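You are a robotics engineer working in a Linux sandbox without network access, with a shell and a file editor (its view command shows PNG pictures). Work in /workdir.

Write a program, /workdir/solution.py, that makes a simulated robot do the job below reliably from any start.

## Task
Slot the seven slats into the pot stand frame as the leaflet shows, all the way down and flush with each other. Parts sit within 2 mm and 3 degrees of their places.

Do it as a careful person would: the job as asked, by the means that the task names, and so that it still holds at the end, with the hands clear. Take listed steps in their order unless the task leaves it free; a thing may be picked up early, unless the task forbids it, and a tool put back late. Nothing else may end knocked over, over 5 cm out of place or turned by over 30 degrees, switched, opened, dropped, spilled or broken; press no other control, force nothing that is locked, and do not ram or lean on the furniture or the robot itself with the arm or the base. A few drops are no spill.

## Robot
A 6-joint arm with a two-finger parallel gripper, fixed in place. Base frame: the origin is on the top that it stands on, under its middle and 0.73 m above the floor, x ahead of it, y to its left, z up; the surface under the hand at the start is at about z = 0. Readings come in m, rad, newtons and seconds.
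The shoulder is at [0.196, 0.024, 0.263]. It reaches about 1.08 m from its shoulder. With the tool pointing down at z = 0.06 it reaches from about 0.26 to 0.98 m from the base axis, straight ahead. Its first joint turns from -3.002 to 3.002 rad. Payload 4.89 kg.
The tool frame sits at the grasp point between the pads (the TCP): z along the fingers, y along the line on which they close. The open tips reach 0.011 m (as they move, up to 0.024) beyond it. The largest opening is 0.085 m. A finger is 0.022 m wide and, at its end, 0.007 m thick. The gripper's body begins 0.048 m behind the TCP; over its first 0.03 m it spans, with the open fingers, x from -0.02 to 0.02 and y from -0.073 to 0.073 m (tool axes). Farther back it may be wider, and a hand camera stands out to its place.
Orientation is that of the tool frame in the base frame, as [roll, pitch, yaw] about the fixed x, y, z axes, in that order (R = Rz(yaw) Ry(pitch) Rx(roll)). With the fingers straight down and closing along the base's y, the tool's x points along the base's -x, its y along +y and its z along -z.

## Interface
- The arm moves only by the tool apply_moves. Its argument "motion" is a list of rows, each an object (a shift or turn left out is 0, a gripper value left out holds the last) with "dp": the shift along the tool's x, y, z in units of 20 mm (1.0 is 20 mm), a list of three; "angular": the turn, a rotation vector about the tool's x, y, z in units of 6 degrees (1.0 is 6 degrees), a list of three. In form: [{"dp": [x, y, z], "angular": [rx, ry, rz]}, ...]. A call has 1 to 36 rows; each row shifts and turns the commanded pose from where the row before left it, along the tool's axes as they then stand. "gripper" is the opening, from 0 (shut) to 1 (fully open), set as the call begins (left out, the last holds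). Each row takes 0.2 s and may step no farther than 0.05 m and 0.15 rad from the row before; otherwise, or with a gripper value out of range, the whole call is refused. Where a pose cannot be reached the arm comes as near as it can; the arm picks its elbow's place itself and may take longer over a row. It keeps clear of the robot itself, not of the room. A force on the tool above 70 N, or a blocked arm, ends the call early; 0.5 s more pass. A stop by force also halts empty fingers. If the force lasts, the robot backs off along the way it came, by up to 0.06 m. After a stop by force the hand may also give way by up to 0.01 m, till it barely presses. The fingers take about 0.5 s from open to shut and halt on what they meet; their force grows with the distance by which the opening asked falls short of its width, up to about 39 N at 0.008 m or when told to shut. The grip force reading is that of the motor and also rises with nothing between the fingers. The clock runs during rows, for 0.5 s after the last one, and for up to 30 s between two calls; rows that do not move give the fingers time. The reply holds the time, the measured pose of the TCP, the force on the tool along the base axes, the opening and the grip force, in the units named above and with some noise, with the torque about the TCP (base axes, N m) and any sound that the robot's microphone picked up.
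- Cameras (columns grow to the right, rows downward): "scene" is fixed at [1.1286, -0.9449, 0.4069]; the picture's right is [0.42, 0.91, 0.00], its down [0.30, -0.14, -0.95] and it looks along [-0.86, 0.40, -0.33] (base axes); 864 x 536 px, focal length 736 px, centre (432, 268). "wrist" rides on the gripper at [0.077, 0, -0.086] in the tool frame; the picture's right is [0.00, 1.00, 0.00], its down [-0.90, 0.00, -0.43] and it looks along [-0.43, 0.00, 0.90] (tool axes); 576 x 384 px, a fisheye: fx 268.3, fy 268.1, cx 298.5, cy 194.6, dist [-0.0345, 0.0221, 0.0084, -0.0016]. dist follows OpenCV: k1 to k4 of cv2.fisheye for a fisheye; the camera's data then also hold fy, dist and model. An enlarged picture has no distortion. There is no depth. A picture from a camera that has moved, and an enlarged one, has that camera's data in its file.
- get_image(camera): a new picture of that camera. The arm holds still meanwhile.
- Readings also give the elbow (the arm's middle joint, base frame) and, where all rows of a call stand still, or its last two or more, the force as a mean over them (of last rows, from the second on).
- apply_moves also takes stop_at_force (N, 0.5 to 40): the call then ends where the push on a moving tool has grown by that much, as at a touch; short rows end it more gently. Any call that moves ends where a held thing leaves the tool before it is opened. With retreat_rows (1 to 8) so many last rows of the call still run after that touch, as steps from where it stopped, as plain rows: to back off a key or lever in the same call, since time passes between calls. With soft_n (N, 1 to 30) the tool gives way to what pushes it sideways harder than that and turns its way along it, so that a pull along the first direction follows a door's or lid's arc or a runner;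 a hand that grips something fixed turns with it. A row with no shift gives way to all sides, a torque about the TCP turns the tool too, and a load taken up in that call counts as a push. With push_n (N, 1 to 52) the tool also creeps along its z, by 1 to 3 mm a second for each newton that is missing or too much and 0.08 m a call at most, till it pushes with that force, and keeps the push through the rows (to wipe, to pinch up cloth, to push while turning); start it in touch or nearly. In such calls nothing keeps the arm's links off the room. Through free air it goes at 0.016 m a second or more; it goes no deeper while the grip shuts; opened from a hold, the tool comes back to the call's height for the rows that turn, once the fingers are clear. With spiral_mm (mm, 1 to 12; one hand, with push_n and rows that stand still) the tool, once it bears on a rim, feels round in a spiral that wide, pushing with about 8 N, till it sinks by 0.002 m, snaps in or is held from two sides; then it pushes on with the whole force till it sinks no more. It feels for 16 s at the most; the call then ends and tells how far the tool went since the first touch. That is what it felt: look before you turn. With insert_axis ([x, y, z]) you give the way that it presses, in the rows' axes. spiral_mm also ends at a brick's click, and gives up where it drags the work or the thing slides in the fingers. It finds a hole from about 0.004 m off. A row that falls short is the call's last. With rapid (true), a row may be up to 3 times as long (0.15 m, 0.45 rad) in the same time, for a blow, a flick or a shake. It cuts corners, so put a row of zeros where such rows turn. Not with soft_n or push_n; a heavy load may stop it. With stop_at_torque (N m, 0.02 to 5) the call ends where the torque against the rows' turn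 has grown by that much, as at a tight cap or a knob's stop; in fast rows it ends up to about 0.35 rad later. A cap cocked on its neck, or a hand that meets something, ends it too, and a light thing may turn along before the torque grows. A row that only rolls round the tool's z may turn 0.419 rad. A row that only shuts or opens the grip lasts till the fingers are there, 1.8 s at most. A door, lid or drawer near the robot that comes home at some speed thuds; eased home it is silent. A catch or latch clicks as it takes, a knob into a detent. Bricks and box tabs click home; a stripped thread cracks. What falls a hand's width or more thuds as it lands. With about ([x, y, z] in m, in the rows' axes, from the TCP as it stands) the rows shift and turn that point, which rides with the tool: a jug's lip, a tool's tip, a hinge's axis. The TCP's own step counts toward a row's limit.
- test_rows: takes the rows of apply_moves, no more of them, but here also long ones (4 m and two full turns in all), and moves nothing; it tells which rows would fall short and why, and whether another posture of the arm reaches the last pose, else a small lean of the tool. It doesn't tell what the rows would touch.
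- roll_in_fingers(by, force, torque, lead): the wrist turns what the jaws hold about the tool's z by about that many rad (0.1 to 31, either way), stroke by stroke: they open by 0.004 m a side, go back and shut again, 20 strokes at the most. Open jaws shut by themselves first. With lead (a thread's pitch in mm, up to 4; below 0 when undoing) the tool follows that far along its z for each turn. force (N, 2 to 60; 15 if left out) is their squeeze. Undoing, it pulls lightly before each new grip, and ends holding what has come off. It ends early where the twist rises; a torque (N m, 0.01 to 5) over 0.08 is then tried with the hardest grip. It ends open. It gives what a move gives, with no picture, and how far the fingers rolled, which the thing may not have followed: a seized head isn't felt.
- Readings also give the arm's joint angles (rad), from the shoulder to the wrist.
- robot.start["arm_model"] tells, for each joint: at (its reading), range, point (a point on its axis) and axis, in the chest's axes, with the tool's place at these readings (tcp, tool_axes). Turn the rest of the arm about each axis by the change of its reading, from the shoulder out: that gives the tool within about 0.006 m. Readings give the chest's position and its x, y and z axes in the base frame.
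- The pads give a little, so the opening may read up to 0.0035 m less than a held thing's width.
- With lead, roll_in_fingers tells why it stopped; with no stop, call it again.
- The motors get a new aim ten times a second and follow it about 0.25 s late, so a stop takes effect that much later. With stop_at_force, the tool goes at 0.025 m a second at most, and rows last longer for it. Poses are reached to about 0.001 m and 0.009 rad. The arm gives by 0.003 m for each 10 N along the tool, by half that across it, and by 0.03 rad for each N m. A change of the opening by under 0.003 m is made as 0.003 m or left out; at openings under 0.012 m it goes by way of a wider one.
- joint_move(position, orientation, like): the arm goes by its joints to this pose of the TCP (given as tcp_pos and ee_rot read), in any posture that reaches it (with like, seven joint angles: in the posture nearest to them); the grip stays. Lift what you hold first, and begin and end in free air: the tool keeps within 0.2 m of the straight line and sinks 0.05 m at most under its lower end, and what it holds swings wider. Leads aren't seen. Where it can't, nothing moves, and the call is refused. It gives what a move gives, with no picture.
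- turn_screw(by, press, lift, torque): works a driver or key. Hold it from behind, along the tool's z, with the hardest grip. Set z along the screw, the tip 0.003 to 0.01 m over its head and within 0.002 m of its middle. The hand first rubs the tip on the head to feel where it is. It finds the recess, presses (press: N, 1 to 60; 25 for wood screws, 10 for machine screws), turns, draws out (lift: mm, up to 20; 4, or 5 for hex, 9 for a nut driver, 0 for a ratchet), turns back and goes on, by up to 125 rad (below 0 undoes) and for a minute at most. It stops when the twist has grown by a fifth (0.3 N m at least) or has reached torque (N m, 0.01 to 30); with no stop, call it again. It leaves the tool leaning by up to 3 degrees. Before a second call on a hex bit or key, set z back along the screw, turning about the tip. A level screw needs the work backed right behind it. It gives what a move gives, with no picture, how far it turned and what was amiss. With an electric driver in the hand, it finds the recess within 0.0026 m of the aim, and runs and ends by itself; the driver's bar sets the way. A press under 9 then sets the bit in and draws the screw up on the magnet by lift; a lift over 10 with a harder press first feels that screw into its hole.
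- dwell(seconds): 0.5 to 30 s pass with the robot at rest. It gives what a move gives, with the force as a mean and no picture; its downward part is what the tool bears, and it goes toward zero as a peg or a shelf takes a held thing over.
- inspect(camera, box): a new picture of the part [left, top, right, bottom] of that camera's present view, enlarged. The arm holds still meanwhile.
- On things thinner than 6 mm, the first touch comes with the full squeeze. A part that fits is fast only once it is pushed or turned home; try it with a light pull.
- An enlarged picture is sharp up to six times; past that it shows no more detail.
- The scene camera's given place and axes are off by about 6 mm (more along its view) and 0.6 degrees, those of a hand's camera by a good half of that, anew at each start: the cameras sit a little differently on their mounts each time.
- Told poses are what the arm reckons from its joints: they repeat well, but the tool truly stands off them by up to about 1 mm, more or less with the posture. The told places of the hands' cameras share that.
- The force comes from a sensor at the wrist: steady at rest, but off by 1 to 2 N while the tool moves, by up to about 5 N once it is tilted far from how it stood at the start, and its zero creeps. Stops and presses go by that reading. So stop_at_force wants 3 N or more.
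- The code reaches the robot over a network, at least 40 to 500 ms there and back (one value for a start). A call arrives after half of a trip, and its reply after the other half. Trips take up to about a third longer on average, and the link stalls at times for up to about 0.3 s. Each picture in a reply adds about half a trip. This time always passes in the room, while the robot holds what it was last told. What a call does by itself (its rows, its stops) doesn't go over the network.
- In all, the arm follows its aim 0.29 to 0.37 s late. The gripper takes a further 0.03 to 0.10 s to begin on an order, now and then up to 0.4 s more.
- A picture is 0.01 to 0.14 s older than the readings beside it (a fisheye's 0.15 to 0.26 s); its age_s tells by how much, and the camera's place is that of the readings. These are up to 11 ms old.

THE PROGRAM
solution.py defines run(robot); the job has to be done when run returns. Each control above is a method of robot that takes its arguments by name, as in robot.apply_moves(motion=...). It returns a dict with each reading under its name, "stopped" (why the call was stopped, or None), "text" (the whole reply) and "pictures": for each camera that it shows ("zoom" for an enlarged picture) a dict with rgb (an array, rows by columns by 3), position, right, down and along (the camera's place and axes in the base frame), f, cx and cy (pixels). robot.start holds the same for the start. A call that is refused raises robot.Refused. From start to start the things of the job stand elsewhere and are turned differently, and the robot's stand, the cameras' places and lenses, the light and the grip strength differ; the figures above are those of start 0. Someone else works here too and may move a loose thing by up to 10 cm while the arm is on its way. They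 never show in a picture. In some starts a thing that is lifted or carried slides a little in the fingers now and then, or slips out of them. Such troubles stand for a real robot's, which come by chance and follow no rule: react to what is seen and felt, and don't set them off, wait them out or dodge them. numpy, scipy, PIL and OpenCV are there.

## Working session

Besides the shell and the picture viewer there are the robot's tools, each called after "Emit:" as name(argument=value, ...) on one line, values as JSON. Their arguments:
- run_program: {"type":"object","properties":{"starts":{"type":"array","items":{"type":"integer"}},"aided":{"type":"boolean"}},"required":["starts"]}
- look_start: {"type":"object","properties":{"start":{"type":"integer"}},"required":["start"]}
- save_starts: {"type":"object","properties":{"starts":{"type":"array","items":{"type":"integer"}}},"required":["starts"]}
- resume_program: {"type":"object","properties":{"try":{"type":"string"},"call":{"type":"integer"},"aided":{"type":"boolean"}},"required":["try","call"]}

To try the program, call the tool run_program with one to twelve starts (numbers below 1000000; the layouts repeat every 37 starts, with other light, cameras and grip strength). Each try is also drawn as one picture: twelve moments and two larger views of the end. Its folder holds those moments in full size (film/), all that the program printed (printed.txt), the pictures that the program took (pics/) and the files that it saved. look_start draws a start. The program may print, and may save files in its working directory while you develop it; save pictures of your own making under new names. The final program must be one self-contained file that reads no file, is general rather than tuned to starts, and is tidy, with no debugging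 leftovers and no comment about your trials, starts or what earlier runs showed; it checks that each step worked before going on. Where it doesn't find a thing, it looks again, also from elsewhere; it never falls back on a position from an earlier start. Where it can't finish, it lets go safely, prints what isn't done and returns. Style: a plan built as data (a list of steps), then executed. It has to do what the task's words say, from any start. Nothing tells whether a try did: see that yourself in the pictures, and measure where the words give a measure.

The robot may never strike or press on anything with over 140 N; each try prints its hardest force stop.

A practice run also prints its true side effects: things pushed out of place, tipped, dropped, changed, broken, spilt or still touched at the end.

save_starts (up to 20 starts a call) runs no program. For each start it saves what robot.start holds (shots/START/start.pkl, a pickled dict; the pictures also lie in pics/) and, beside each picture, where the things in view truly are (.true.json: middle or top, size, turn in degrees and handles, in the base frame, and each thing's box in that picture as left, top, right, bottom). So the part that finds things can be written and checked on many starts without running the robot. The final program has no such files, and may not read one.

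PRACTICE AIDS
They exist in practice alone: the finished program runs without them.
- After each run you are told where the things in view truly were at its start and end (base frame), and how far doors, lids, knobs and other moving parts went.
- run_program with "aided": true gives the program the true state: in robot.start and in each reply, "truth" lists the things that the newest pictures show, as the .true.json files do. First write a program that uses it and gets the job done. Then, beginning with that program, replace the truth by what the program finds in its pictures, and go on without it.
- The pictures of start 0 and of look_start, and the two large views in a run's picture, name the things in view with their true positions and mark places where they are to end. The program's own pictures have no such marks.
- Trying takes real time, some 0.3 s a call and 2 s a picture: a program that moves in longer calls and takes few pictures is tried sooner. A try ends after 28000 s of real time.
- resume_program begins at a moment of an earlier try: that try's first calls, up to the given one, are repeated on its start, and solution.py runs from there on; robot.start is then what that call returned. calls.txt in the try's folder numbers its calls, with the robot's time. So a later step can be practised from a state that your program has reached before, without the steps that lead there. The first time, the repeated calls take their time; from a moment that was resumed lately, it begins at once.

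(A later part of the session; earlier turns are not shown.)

Emit:
run_program(starts=[124,125,126,127,128,129,130,131,132,133,134,135])

```text
start 124: the program ran to its end; ended at 429 s after 208 calls; force stops 0; side effects: none; picture: runs/040_start124/film.png
truly, at the start (base frame, m): pot stand frame middle [0.381, -0.733, 0.01], turned 140.0 degrees; long pale slat middle [0.547, -0.851, 0.01], turned 45.0 degrees; long red slat middle [0.48, -0.819, 0.01], turned -130.0 degrees; long pale slat middle [0.552, -0.901, 0.01], turned -142.0 degrees; short red slat middle [0.186, -0.614, 0.01], turned 137.0 degrees; short pale slat middle [0.431, -0.547, 0.01], turned -33.0 degrees; short pale slat middle [0.3, -0.552, 0.01], turned -54.0 degrees; short red slat middle [0.553, -0.67, 0.01], turned -164.0 degrees; yellow network plug middle [0.134, -0.493, 0.007], turned -135.0 degrees; blue network plug middle [0.216, -0.397, 0.007], turned -135.0 degrees; black round plug middle [0.111, -0.351, 0.007], turned -135.0 degrees; white usb plug middle [0.053, -0.352, 0.007], turned -135.0 degrees; wiring chart middle [-0.229, -0.526, 0.133], turned 135.0 degrees; pot stand leaflet middle [0.232, -0.933, 0.133], turned 143.0 degrees
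truly, at the end (base frame, m): pot stand frame middle [0.382, -0.733, 0.01], turned 140.0 degrees; long pale slat middle [0.359, -0.76, 0.018], turned 140.0 degrees; long red slat middle [0.382, -0.733, 0.018], turned -40.0 degrees; long pale slat middle [0.405, -0.705, 0.018], turned -40.0 degrees; short red slat middle [0.341, -0.698, 0.018], turned 50.0 degrees; short pale slat middle [0.368, -0.721, 0.018], turned -130.0 degrees; short pale slat middle [0.396, -0.744, 0.018], turned -130.0 degrees; short red slat middle [0.423, -0.767, 0.018], turned 50.0 degrees; pot stand leaflet middle [0.232, -0.933, 0.133], turned 143.0 degrees; yellow network plug middle [0.134, -0.493, 0.007], turned -135.0 degrees; blue network plug middle [0.216, -0.397, 0.007], turned -135.0 degrees
slot in the first long pale slat: the slat slipped out of the fingers
All seven slats are in the frame, pressed home and flush.

start 125: the program ran to its end; ended at 415 s after 198 calls; force stops 0; side effects: none; picture: runs/040_start125/film.png
truly, at the start (base frame, m): pot stand frame middle [0.382, -0.665, 0.01], turned 135.0 degrees; long pale slat middle [0.508, -0.812, 0.01], turned -132.0 degrees; long red slat middle [0.51, -0.719, 0.01], turned -128.0 degrees; long pale slat middle [0.604, -0.809, 0.01], turned -135.0 degrees; short red slat middle [0.297, -0.748, 0.01], turned -45.0 degrees; short pale slat middle [0.242, -0.546, 0.01], turned -49.0 degrees; short pale slat middle [0.347, -0.358, 0.01], turned -125.0 degrees; short red slat middle [0.524, -0.546, 0.01], turned 147.0 degrees; wiring chart middle [-0.229, -0.455, 0.133], turned 135.0 degrees; pot stand leaflet middle [0.174, -0.821, 0.133], turned 132.0 degrees
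truly, at the end (base frame, m): pot stand frame middle [0.382, -0.666, 0.01], turned 135.0 degrees; long pale slat middle [0.357, -0.691, 0.018], turned -45.0 degrees; long red slat middle [0.382, -0.666, 0.018], turned -45.0 degrees; long pale slat middle [0.407, -0.64, 0.018], turned -45.0 degrees; short red slat middle [0.343, -0.628, 0.018], turned -135.0 degrees; short pale slat middle [0.395, -0.678, 0.018], turned -135.0 degrees; short pale slat middle [0.369, -0.653, 0.018], turned -135.0 degrees; short red slat middle [0.42, -0.704, 0.018], turned 45.0 degrees; pot stand leaflet middle [0.174, -0.821, 0.133], turned 132.0 degrees; yellow network plug middle [0.134, -0.422, 0.007], turned -135.0 degrees; blue network plug middle [0.216, -0.326, 0.007], turned -135.0 degrees
truly, parts that move: safe three key slides from 0 (shut) to 2 (open) mm: -0 at the start, -0 to -0 on the way, -0 at the end
slot in the first short red slat: the slat is no longer where it was
All seven slats are in the frame, pressed home and flush.

start 126: the program ran to its end; ended at 376 s after 181 calls; force stops 0; side effects: none; picture: runs/040_start126/film.png
truly, at the start (base frame, m): pot stand frame middle [0.317, -0.663, 0.01], turned 137.0 degrees; long pale slat middle [0.547, -0.633, 0.01], turned 90.0 degrees; long red slat middle [0.414, -0.794, 0.01], turned -122.0 degrees; long pale slat middle [0.441, -0.869, 0.01], turned -146.0 degrees; short red slat middle [0.441, -0.527, 0.01], turned 97.0 degrees; short pale slat middle [0.115, -0.633, 0.01], turned -49.0 degrees; short pale slat middle [0.142, -0.521, 0.01], turned -14.0 degrees; short red slat middle [0.266, -0.442, 0.01], turned 37.0 degrees; blue network plug middle [0.145,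 -0.326, 0.007], turned -135.0 degrees
truly, at the end (base frame, m): pot stand frame middle [0.317, -0.663, 0.01], turned 137.0 degrees; long pale slat middle [0.293, -0.689, 0.018], turned 137.0 degrees; long red slat middle [0.317, -0.663, 0.018], turned -43.0 degrees; long pale slat middle [0.342, -0.637, 0.018], turned -43.0 degrees; short red slat middle [0.357, -0.7, 0.018], turned 47.0 degrees; short pale slat middle [0.304, -0.651, 0.018], turned -133.0 degrees; short pale slat middle [0.33, -0.675, 0.018], turned -133.0 degrees; short red slat middle [0.277, -0.626, 0.018], turned 47.0 degrees; pot stand leaflet middle [0.123, -0.853, 0.133], turned 141.0 degrees; yellow network plug middle [0.063, -0.422, 0.007], turned -135.0 degrees; blue network plug middle [0.145, -0.326, 0.007], turned -135.0 degrees
All seven slats are in the frame, pressed home and flush.

start 127: the program ran to its end; ended at 873 s after 390 calls; force stops 0; side effects: none; picture: runs/040_start127/film.png
truly, at the start (base frame, m): pot stand frame middle [0.335, -0.625, 0.01], turned 133.0 degrees; long pale slat middle [0.475, -0.538, 0.01], turned -19.0 degrees; long red slat middle [0.385, -0.748, 0.01], turned 47.0 degrees; long pale slat middle [0.443, -0.818, 0.01], turned 6.0 degrees; short red slat middle [0.124, -0.649, 0.01], turned -40.0 degrees; short pale slat middle [0.232, -0.539, 0.01], turned -139.0 degrees; short pale slat middle [0.193, -0.482, 0.01], turned 39.0 degrees; short red slat middle [0.056, -0.551, 0.01], turned 68.0 degrees; pot stand leaflet middle [0.146, -0.873, 0.133], turned 140.0 degrees; wiring chart middle [-0.3, -0.455, 0.133], turned 135.0 degrees
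truly, at the end (base frame, m): pot stand frame middle [0.334, -0.626, 0.01], turned 133.0 degrees; long pale slat middle [0.36, -0.601, 0.018], turned -47.0 degrees; long red slat middle [0.334, -0.626, 0.018], turned 133.0 degrees; long pale slat middle [0.308, -0.65, 0.018], turned -47.0 degrees; short red slat middle [0.348, -0.391, 0.006], turned -17.0 degrees; short pale slat middle [0.347, -0.639, 0.018], turned -137.0 degrees; short pale slat middle [0.322, -0.613, 0.018], turned 43.0 degrees; short red slat middle [0.056, -0.551, 0.01], turned 68.0 degrees; pot stand leaflet middle [0.143, -0.879, 0.133], turned 141.0 degrees; yellow network plug middle [0.063, -0.423, 0.007], turned -135.0 degrees; blue network plug middle [0.145, -0.326, 0.007], turned -135.0 degrees
slot in the first short red slat: the slat slipped out of the fingers
slot in the first short red slat: the slat slipped out of the fingers
slot in the first short red slat: the slat slipped out of the fingers
slot in the first short red slat: the slat is no longer where it was
slot in the first short red slat: the slat slipped out of the fingers
slot in the first short red slat: the slat slipped out of the fingers
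Not done: slot in the first short red slat; slot in the second short red slat; check the finished stand

start 128: the program ran to its end; ended at 424 s after 197 calls; force stops 0; side effects: none; picture: runs/040_start128/film.png
truly, at the start (base frame, m): pot stand frame middle [0.24, -0.665, 0.01], turned 135.0 degrees; long pale slat middle [0.464, -0.686, 0.01], turned 47.0 degrees; long red slat middle [0.432, -0.555, 0.01], turned 59.0 degrees; long pale slat middle [0.345, -0.836, 0.01], turned -140.0 degrees; short red slat middle [0.171, -0.476, 0.01], turned 124.0 degrees; short pale slat middle [0.045, -0.561, 0.01], turned 20.0 degrees; short pale slat middle [0.302, -0.433, 0.01], turned -10.0 degrees; short red slat middle [0.326, -0.776, 0.01], turned -117.0 degrees; yellow network plug middle [-0.007, -0.422, 0.007], turned -135.0 degrees; blue network plug middle [0.075, -0.326, 0.007], turned -135.0 degrees; black round plug middle [-0.031, -0.281, 0.007], turned -135.0 degrees; white usb plug middle [-0.089, -0.282, 0.007], turned -135.0 degrees; pot stand leaflet middle [0.079, -0.86, 0.133], turned 132.0 degrees; wiring chart middle [-0.37, -0.455, 0.133], turned 135.0 degrees
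truly, at the end (base frame, m): pot stand frame middle [0.24, -0.666, 0.01], turned 135.0 degrees; long pale slat middle [0.215, -0.692, 0.018], turned 135.0 degrees; long red slat middle [0.24, -0.666, 0.018], turned 135.0 degrees; long pale slat middle [0.265, -0.641, 0.018], turned -45.0 degrees; short red slat middle [0.202, -0.628, 0.018], turned 45.0 degrees; short pale slat middle [0.253, -0.679, 0.018], turned 45.0 degrees; short pale slat middle [0.227, -0.653, 0.018], turned -135.0 degrees; short red slat middle [0.278, -0.704, 0.018], turned -135.0 degrees; pot stand leaflet middle [0.079, -0.86, 0.133], turned 132.0 degrees; yellow network plug middle [-0.007, -0.422, 0.007], turned -135.0 degrees; blue network plug middle [0.075, -0.326, 0.007], turned -135.0 degrees
truly, parts that move: safe three key slides from 0 (shut) to 2 (open) mm: -0 at the start, -0 to -0 on the way, -0 at the end
slot in the first short pale slat: the slat is no longer where it was
All seven slats are in the frame, pressed home and flush.

start 129: the program ran to its end; ended at 391 s after 198 calls; force stops 0; side effects: none; picture: runs/040_start129/film.png
truly, at the start (base frame, m): pot stand frame middle [0.281, -0.658, 0.01], turned -130.0 degrees; long pale slat middle [0.44, -0.793, 0.01], turned -136.0 degrees; long red slat middle [0.458, -0.707, 0.01], turned 44.0 degrees; long pale slat middle [0.564, -0.728, 0.01], turned 39.0 degrees; short red slat middle [0.096, -0.593, 0.01], turned 125.0 degrees; short pale slat middle [0.194, -0.554, 0.01], turned -147.0 degrees; short pale slat middle [0.196, -0.484, 0.01], turned 41.0 degrees; short red slat middle [0.394, -0.443, 0.01], turned 114.0 degrees; yellow network plug middle [0.063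, -0.422, 0.007], turned -135.0 degrees; blue network plug middle [0.145, -0.326, 0.007], turned -135.0 degrees; black round plug middle [0.04, -0.281, 0.007], turned -135.0 degrees; white usb plug middle [-0.018, -0.282, 0.007], turned -135.0 degrees
truly, at the end (base frame, m): pot stand frame middle [0.281, -0.659, 0.01], turned -130.0 degrees; long pale slat middle [0.309, -0.682, 0.018], turned -130.0 degrees; long red slat middle [0.281, -0.659, 0.018], turned 50.0 degrees; long pale slat middle [0.254, -0.636, 0.018], turned 50.0 degrees; short red slat middle [0.316, -0.617, 0.018], turned 140.0 degrees; short pale slat middle [0.27, -0.672, 0.018], turned -40.0 degrees; short pale slat middle [0.293, -0.645, 0.018], turned 140.0 degrees; short red slat middle [0.247, -0.7, 0.018], turned 140.0 degrees; pot stand leaflet middle [0.094, -0.847, 0.133], turned 136.0 degrees; yellow network plug middle [0.063, -0.422, 0.007], turned -135.0 degrees; blue network plug middle [0.145, -0.326, 0.007], turned -135.0 degrees
truly, parts that move: safe three key slides from 0 (shut) to 2 (open) mm: -0 at the start, -0 to -0 on the way, -0 at the end; safe two key slides from 0 (shut) to 2 (open) mm: -0 at the start, -0 to -0 on the way, -0 at the end; safe six key slides from 0 (shut) to 2 (open) mm: -0 at the start, -0 to -0 on the way, -0 at the end; safe one key slides from 0 (shut) to 2 (open) mm: -0 at the start, -0 to -0 on the way, -0 at the end
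slot in the long red slat: the slat is no longer where it was
All seven slats are in the frame, pressed home and flush.

start 130: the program ran to its end; ended at 421 s after 199 calls; force stops 0; side effects: none; picture: runs/040_start130/film.png
truly, at the start (base frame, m): pot stand frame middle [0.225, -0.747, 0.01], turned -35.0 degrees; long pale slat middle [0.405, -0.835, 0.01], turned -127.0 degrees; long red slat middle [0.377, -0.8, 0.01], turned -136.0 degrees; long pale slat middle [0.442, -0.871, 0.01], turned -132.0 degrees; short red slat middle [0.372, -0.541, 0.01], turned 51.0 degrees; short pale slat middle [0.101, -0.601, 0.01], turned -107.0 degrees; short pale slat middle [0.258, -0.509, 0.01], turned 171.0 degrees; short red slat middle [0.489, -0.638, 0.01], turned 24.0 degrees
truly, at the end (base frame, m): pot stand frame middle [0.225, -0.747, 0.01], turned -35.0 degrees; long pale slat middle [0.245, -0.718, 0.018], turned -35.0 degrees; long red slat middle [0.225, -0.748, 0.018], turned -35.0 degrees; long pale slat middle [0.204, -0.777, 0.018], turned -35.0 degrees; short red slat middle [0.18, -0.717, 0.018], turned 55.0 degrees; short pale slat middle [0.239, -0.758, 0.018], turned -125.0 degrees; short pale slat middle [0.21, -0.737, 0.018], turned 55.0 degrees; short red slat middle [0.269, -0.778, 0.018], turned -125.0 degrees; pot stand leaflet middle [0.078, -0.913, 0.133], turned 135.0 degrees; yellow network plug middle [0.028, -0.458, 0.007], turned -135.0 degrees
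slot in the first long pale slat: the slat is no longer where it was
All seven slats are in the frame, pressed home and flush.

start 131: the program ran to its end; ended at 426 s after 203 calls; force stops 0; side effects: none; picture: runs/040_start131/film.png
truly, at the start (base frame, m): pot stand frame middle [0.206, 0.652, 0.01], turned -179.0 degrees; long pale slat middle [0.224, 0.777, 0.01], turned -6.0 degrees; long red slat middle [0.089, 0.853, 0.01], turned -4.0 degrees; long pale slat middle [0.101, 0.928, 0.01], turned 5.0 degrees; short red slat middle [0.023, 0.448, 0.01], turned 6.0 degrees; short pale slat middle [-0.041, 0.599, 0.01], turned 1.0 degrees; short pale slat middle [0.13, 0.519, 0.01], turned -149.0 degrees; short red slat middle [-0.068, 0.706, 0.01], turned 158.0 degrees; blue network plug middle [0.028, 0.333, 0.007], turned 0.0 degrees; yellow network plug middle [0.154, 0.343, 0.007], turned 0.0 degrees; black round plug middle [0.07, 0.227, 0.007], turned 0.0 degrees
truly, at the end (base frame, m): pot stand frame middle [0.206, 0.652, 0.01], turned -179.0 degrees; long pale slat middle [0.206, 0.688, 0.018], turned 1.0 degrees; long red slat middle [0.206, 0.652, 0.018], turned -179.0 degrees; long pale slat middle [0.207, 0.616, 0.018], turned 1.0 degrees; short red slat middle [0.152, 0.651, 0.018], turned 91.0 degrees; short pale slat middle [0.188, 0.652, 0.018], turned -89.0 degrees; short pale slat middle [0.224, 0.652, 0.018], turned -89.0 degrees; short red slat middle [0.26, 0.653, 0.018], turned 91.0 degrees; pot stand leaflet middle [0.438, 0.676, 0.133], turned -91.0 degrees; yellow network plug middle [0.154, 0.343, 0.007], turned 0.0 degrees; blue network plug middle [0.028, 0.333, 0.007], turned 0.0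 degrees
truly, parts that move: safe three key slides from 0 (shut) to 2 (open) mm: -0 at the start, -0 to -0 on the way, -0 at the end
slot in the second short pale slat: the slat is no longer where it was
All seven slats are in the frame, pressed home and flush.

start 132: the program ran to its end; ended at 575 s after 235 calls; force stops 0; side effects: none; picture: runs/040_start132/film.png
truly, at the start (base frame, m): pot stand frame middle [0.249, -0.659, 0.01], turned -63.0 degrees; long pale slat middle [0.365, -0.788, 0.01], turned -135.0 degrees; long red slat middle [0.368, -0.73, 0.01], turned -135.0 degrees; long pale slat middle [0.382, -0.841, 0.01], turned 55.0 degrees; short red slat middle [0.353, -0.386, 0.01], turned 120.0 degrees; short pale slat middle [0.133, -0.529, 0.01], turned -132.0 degrees; short pale slat middle [0.1, -0.433, 0.01], turned 9.0 degrees; short red slat middle [0.431, -0.559, 0.01], turned 155.0 degrees
truly, at the end (base frame, m): pot stand frame middle [0.247, -0.662, 0.01], turned -62.0 degrees; long pale slat middle [0.215, -0.679, 0.018], turned -62.0 degrees; long red slat middle [0.247, -0.662, 0.018], turned -62.0 degrees; long pale slat middle [0.279, -0.645, 0.018], turned 117.0 degrees; short red slat middle [0.222, -0.614, 0.018], turned 27.0 degrees; short pale slat middle [0.256, -0.678, 0.018], turned -152.0 degrees; short pale slat middle [0.239, -0.646, 0.018], turned 28.0 degrees; short red slat middle [0.272, -0.71, 0.018], turned 28.0 degrees; pot stand leaflet middle [0.094, -0.862, 0.133], turned 135.0 degrees; yellow network plug middle [0.028, -0.387, 0.007], turned -135.0 degrees
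slot in the first long pale slat: the slat is no longer where it was
slot in the second short red slat: the slat slipped out of the fingers
All seven slats are in the frame, pressed home and flush.

start 133: the program ran to its end; ended at 364 s after 182 calls; force stops 0; side effects: none; picture: runs/040_start133/film.png
truly, at the start (base frame, m): pot stand frame middle [0.222, -0.735, 0.01], turned -50.0 degrees; long pale slat middle [0.47, -0.677, 0.01], turned -40.0 degrees; long red slat middle [0.309, -0.829, 0.01], turned 49.0 degrees; long pale slat middle [0.404, -0.886, 0.01], turned -146.0 degrees; short red slat middle [0.285, -0.444, 0.01], turned -103.0 degrees; short pale slat middle [0.428, -0.746, 0.01], turned 147.0 degrees; short pale slat middle [0.129, -0.578, 0.01], turned -123.0 degrees; short red slat middle [0.329, -0.574, 0.01], turned 144.0 degrees; wiring chart middle [-0.335, -0.49, 0.133], turned 135.0 degrees
truly, at the end (base frame, m): pot stand frame middle [0.222, -0.736, 0.01], turned -51.0 degrees; long pale slat middle [0.25, -0.713, 0.018], turned -51.0 degrees; long red slat middle [0.222, -0.736, 0.018], turned 129.0 degrees; long pale slat middle [0.195, -0.759, 0.018], turned -51.0 degrees; short red slat middle [0.188, -0.694, 0.018], turned -140.0 degrees; short pale slat middle [0.234, -0.75, 0.018], turned 39.0 degrees; short pale slat middle [0.211, -0.722, 0.018], turned -141.0 degrees; short red slat middle [0.257, -0.778, 0.018], turned 39.0 degrees; pot stand leaflet middle [0.083, -0.892, 0.133], turned 138.0 degrees; yellow network plug middle [0.028, -0.458, 0.007], turned -135.0 degrees
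All seven slats are in the frame, pressed home and flush.

start 134: the program ran to its end; ended at 375 s after 182 calls; force stops 0; side effects: none; picture: runs/040_start134/film.png
truly, at the start (base frame, m): pot stand frame middle [0.32, -0.698, 0.01], turned 140.0 degrees; long pale slat middle [0.492, -0.829, 0.01], turned -132.0 degrees; long red slat middle [0.455, -0.769, 0.01], turned -118.0 degrees; long pale slat middle [0.567, -0.811, 0.01], turned -136.0 degrees; short red slat middle [0.393, -0.484, 0.01], turned -122.0 degrees; short pale slat middle [0.141, -0.616, 0.01], turned 130.0 degrees; short pale slat middle [0.194, -0.575, 0.01], turned -18.0 degrees; short red slat middle [0.495, -0.507, 0.01], turned 77.0 degrees; yellow network plug middle [0.099, -0.458, 0.007], turned -135.0 degrees; white usb plug middle [0.017, -0.317, 0.007], turned -135.0 degrees; black round plug middle [0.075, -0.316, 0.007], turned -135.0 degrees; wiring chart middle [-0.264, -0.491, 0.133], turned 135.0 degrees; blue network plug middle [0.181, -0.362, 0.007], turned -135.0 degrees
truly, at the end (base frame, m): pot stand frame middle [0.321, -0.699, 0.01], turned 140.0 degrees; long pale slat middle [0.343, -0.672, 0.018], turned -40.0 degrees; long red slat middle [0.32, -0.699, 0.018], turned -40.0 degrees; long pale slat middle [0.298, -0.727, 0.018], turned -40.0 degrees; short red slat middle [0.279, -0.665, 0.018], turned -130.0 degrees; short pale slat middle [0.334, -0.711, 0.018], turned 50.0 degrees; short pale slat middle [0.307, -0.688, 0.018], turned -130.0 degrees; short red slat middle [0.362, -0.734, 0.018], turned 50.0 degrees; pot stand leaflet middle [0.176, -0.854, 0.133], turned 138.0 degrees; yellow network plug middle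 [0.099, -0.458, 0.007], turned -135.0 degrees; blue network plug middle [0.181, -0.362, 0.007], turned -135.0 degrees
truly, parts that move: safe three key slides from 0 (shut) to 2 (open) mm: -0 at the start, -0 to -0 on the way, -0 at the end; safe two key slides from 0 (shut) to 2 (open) mm: -0 at the start, -0 to -0 on the way, -0 at the end
All seven slats are in the frame, pressed home and flush.

start 135: the program ran to its end; ended at 465 s after 216 calls; force stops 0; side effects: none; picture: runs/040_start135/film.png
truly, at the start (base frame, m): pot stand frame middle [0.343, -0.674, 0.01], turned 45.0 degrees; long pale slat middle [0.512, -0.788, 0.01], turned 36.0 degrees; long red slat middle [0.492, -0.52, 0.01], turned -82.0 degrees; long pale slat middle [0.587, -0.807, 0.01], turned -139.0 degrees; short red slat middle [0.377, -0.378, 0.01], turned -57.0 degrees; short pale slat middle [0.497, -0.735, 0.01], turned -138.0 degrees; short pale slat middle [0.236, -0.547, 0.01], turned 13.0 degrees; short red slat middle [0.459, -0.608, 0.01], turned 126.0 degrees; blue network plug middle [0.216, -0.326, 0.007], turned -135.0 degrees; yellow network plug middle [0.134, -0.423, 0.007], turned -135.0 degrees; black round plug middle [0.111, -0.281, 0.007], turned -135.0 degrees; white usb plug middle [0.053, -0.282, 0.007], turned -135.0 degrees
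truly, at the end (base frame, m): pot stand frame middle [0.343, -0.675, 0.01], turned 45.0 degrees; long pale slat middle [0.317, -0.65, 0.018], turned 45.0 degrees; long red slat middle [0.343, -0.675, 0.018], turned -135.0 degrees; long pale slat middle [0.368, -0.7, 0.018], turned -135.0 degrees; short red slat middle [0.381, -0.637, 0.018], turned -45.0 degrees; short pale slat middle [0.33, -0.688, 0.018], turned -45.0 degrees; short pale slat middle [0.356, -0.663, 0.018], turned -45.0 degrees; short red slat middle [0.304, -0.713, 0.018], turned 135.0 degrees; pot stand leaflet middle [0.216, -0.88, 0.133], turned 136.0 degrees; yellow network plug middle [0.134, -0.423, 0.007], turned -135.0 degrees; blue network plug middle [0.216, -0.326, 0.007], turned -135.0 degrees
slot in the first short red slat: the slat slipped out of the fingers
All seven slats are in the frame, pressed home and flush.
```

```bash
cd /workdir && ls && wc -l p*.py && grep -n ">>\|= -> look_closely\|= turn_over\|= drag\|= -> pick\|SLIP\|NOT-THERE" runs/040_start127/log.txt | grep -v " press " | head -120
```

```text
__pycache__
bak
build.sh
clear_probe.py
col.py
col2.npy
col2.py
col3.py
dev.py
edge.py
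exp_ins.py
exp_play.py
exp_start.py
hooks.py
inject.py
lib0.py
meas.py
mkinj.sh
old
p1_geometry.py
p2_old.txt
p2_vision.py
p3_hand.py
p4_job.py
pics
reach.py
runs
shots
show.py
solution.py
start0
stat.sh
t1.py
t10.py
t11.py
t12.py
t13.py
t14.py
t15.py
t16.py
t17.py
t18.py
t19.py
t2.py
t20.py
t21.py
t22.py
t23.py
t24.py
t25.py
t26.py
t27.py
t28.py
t29.py
t29b.py
t3.py
t30.py
t31.py
t32.py
t33.py
t34.py
t35.py
t36.py
t37.py
t38.py
t39.py
t4.py
t40.py
t41.py
t42.py
t5.py
t6.py
t7.py
t8.py
t9.py
viz
  175 p1_geometry.py
  396 p2_vision.py
  228 p3_hand.py
  613 p4_job.py
 1412 total
43:= -> look_closely [ 384.92 -747.55   10.      0.      0.     47.02]
53:= -> pick True
89:= -> look_closely [ 442.45 -817.52   10.      0.      0.      5.42]
99:= -> pick True
134:= -> look_closely [ 473.83 -537.16   10.      0.      0.    160.73]
144:= -> pick True
180:= -> look_closely [ 192.21 -481.92   10.      0.      0.     38.72]
190:= -> pick True
225:= -> look_closely [ 231.21 -538.29   10.      0.      0.     41.38]
235:= -> pick True
270:= -> look_closely [ 123.88 -648.92   10.      0.      0.    139.58]
280:= -> pick True
282:  #141 SLIP go bring [ 169.1  -645.2    77.8  -179.91   -0.23  139.57] stopped in row 4: the held thing left the tool; the commanded pose is now the measured one
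283:>> slot in the first short red slat: the slat slipped out of the fingers
333:= -> look_closely [  98.92 -692.27    6.     90.      0.    138.29]
340:  #169 365.4 pick z=46.1 lean=0 err [ -0.08   0.96 -16.8   -0.07  -0.     0.19] F [0.2, 0.3, -0.1] M [-0.04, 0.03, -0.03] w 28.8 NOT-THERE 
342:= -> pick False
347:  #173 372.5 pick z=41.1 lean=0 err [ -0.47  -1.07 -13.     0.06   0.     0.14] F [0.0, 0.1, -0.1] M [-0.02, 0.0, -0.02] w 28.8 NOT-THERE 
349:= -> pick False
354:  #177 381.3 pick z=38.2 lean=0 err [-0.58  1.14 -9.8  -0.07 -0.    0.16] F [0.1, 0.1, 0.1] M [0.01, 0.03, -0.03] w 28.8 NOT-THERE 
356:= -> pick False
357:= drag_clear Seat(size='short', colour='red', offset=0.054000000000000006) [  98.92 -692.27    6.     90.      0.    138.29] 
359:  #180 388.9 drag_clear z=35.4 lean=0 err [ 0.34 -1.01 -7.1  -0.02  0.   -0.36] F [-0.1, 0.2, 1.2] M [-0.02, 0.0, 0.0] w 0.0 NOT-THERE 
392:= -> look_closely [ 117.64 -684.28    6.     90.      0.    138.23]
402:= -> pick True
408:  #197 432.7 lower z=34.1 lean=0 err [  1.26  -0.05 -14.97  -0.09   0.23  -0.33] F [0.1, 0.5, -0.2] M [-0.07, 0.02, -0.01] w 19.9 NOT-THERE 
440:= -> look_closely [ 314.55 -382.91    6.     90.      0.    139.07]
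441:= turn_over Seat(size='short', colour='red', offset=0.054000000000000006) [ 314.55 -382.91    6.     90.      0.    139.07] 
446:  #210 SLIP go turn_over [ 354.5  -403.2    93.6  -179.91  -16.9   153.38] stopped in row 9: the held thing left the tool; the commanded pose is now the measured one
447:>> slot in the first short red slat: the slat slipped out of the fingers
491:= -> look_closely [ 325.98 -382.41    6.     90.      0.    147.86]
501:= -> pick True
507:  #238 525.1 lower z=28.3 lean=0 err [ 0.82  0.25 -9.17  0.21  0.11 -0.26] F [0.3, 0.4, 1.0] M [-0.08, 0.06, 0.01] w 19.9 NOT-THERE 
539:= -> look_closely [ 468.63 -491.8     6.     90.      0.     99.91]
540:= turn_over Seat(size='short', colour='red', offset=0.054000000000000006) [ 468.63 -491.8     6.     90.      0.     99.91] 
545:  #251 SLIP go turn_over [ 485.3  -537.3    86.6   179.91  -20.91  112.01] stopped in row 8: the held thing left the tool; the commanded pose is now the measured one
546:>> slot in the first short red slat: the slat slipped out of the fingers
590:= -> look_closely [ 472.16 -497.01    6.     90.      0.    109.11]
600:= -> pick True
606:  #279 618.9 lower z=28.4 lean=0 err [ 0.02  0.41 -9.19 -0.09  0.11  0.24] F [0.1, 0.5, 1.0] M [-0.11, 0.04, 0.0] w 19.9 NOT-THERE 
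638:= -> look_closely [ 287.76 -399.77    6.     90.      0.     59.35]
639:= turn_over Seat(size='short', colour='red', offset=0.054000000000000006) [ 287.76 -399.77    6.     90.      0.     59.35] 
645:  #293 654.1 lower z=126.5 lean=45 err [-75.62   0.12 -75.22   0.08   0.02   0.17] F [0.5, -0.1, -0.6] M [-0.11, -0.05, -0.08] w 19.9 NOT-THERE 
650:  #298 670.7 lower z=28.8 lean=45 err [ 5.13 -0.99 -7.37 -0.32  0.21  0.11] F [-2.3, 0.6, 0.8] M [-0.24, -0.18, -0.34] w 12.0 NOT-THERE 
685:= -> look_closely [ 286.79 -399.82   10.      0.      0.     58.97]
692:>> slot in the first short red slat: the slat is no longer where it was
743:= -> look_closely [ 323.16 -447.26   10.      0.      0.     59.48]
753:= -> pick True
755:  #342 SLIP go bring [ 332.8  -626.5    77.3  -179.79    0.17   49.39] stopped in row 14: the held thing left the tool; the commanded pose is now the measured one
756:>> slot in the first short red slat: the slat slipped out of the fingers
806:= -> look_closely [ 325.03 -615.18   34.14   89.6    -0.17   35.92]
816:= -> pick True
822:  #376 841.2 lower z=28.0 lean=0 err [-0.75 -0.21 -8.81 -0.09  0.05 -0.11] F [0.6, 0.5, 1.4] M [-0.09, 0.11, 0.02] w 19.9 NOT-THERE 
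854:= -> look_closely [ 315.68 -383.79    6.     90.      0.    139.  ]
855:= turn_over Seat(size='short', colour='red', offset=0.054000000000000006) [ 315.68 -383.79    6.     90.      0.    139.  ] 
860:  #389 SLIP go turn_over [ 334.3  -389.    127.3  -179.91    9.    166.27] stopped in row 17: the held thing left the tool; the commanded pose is now the measured one
861:>> slot in the first short red slat: the slat slipped out of the fingers
863:>> Not done: slot in the first short red slat; slot in the second short red slat; check the finished stand
```

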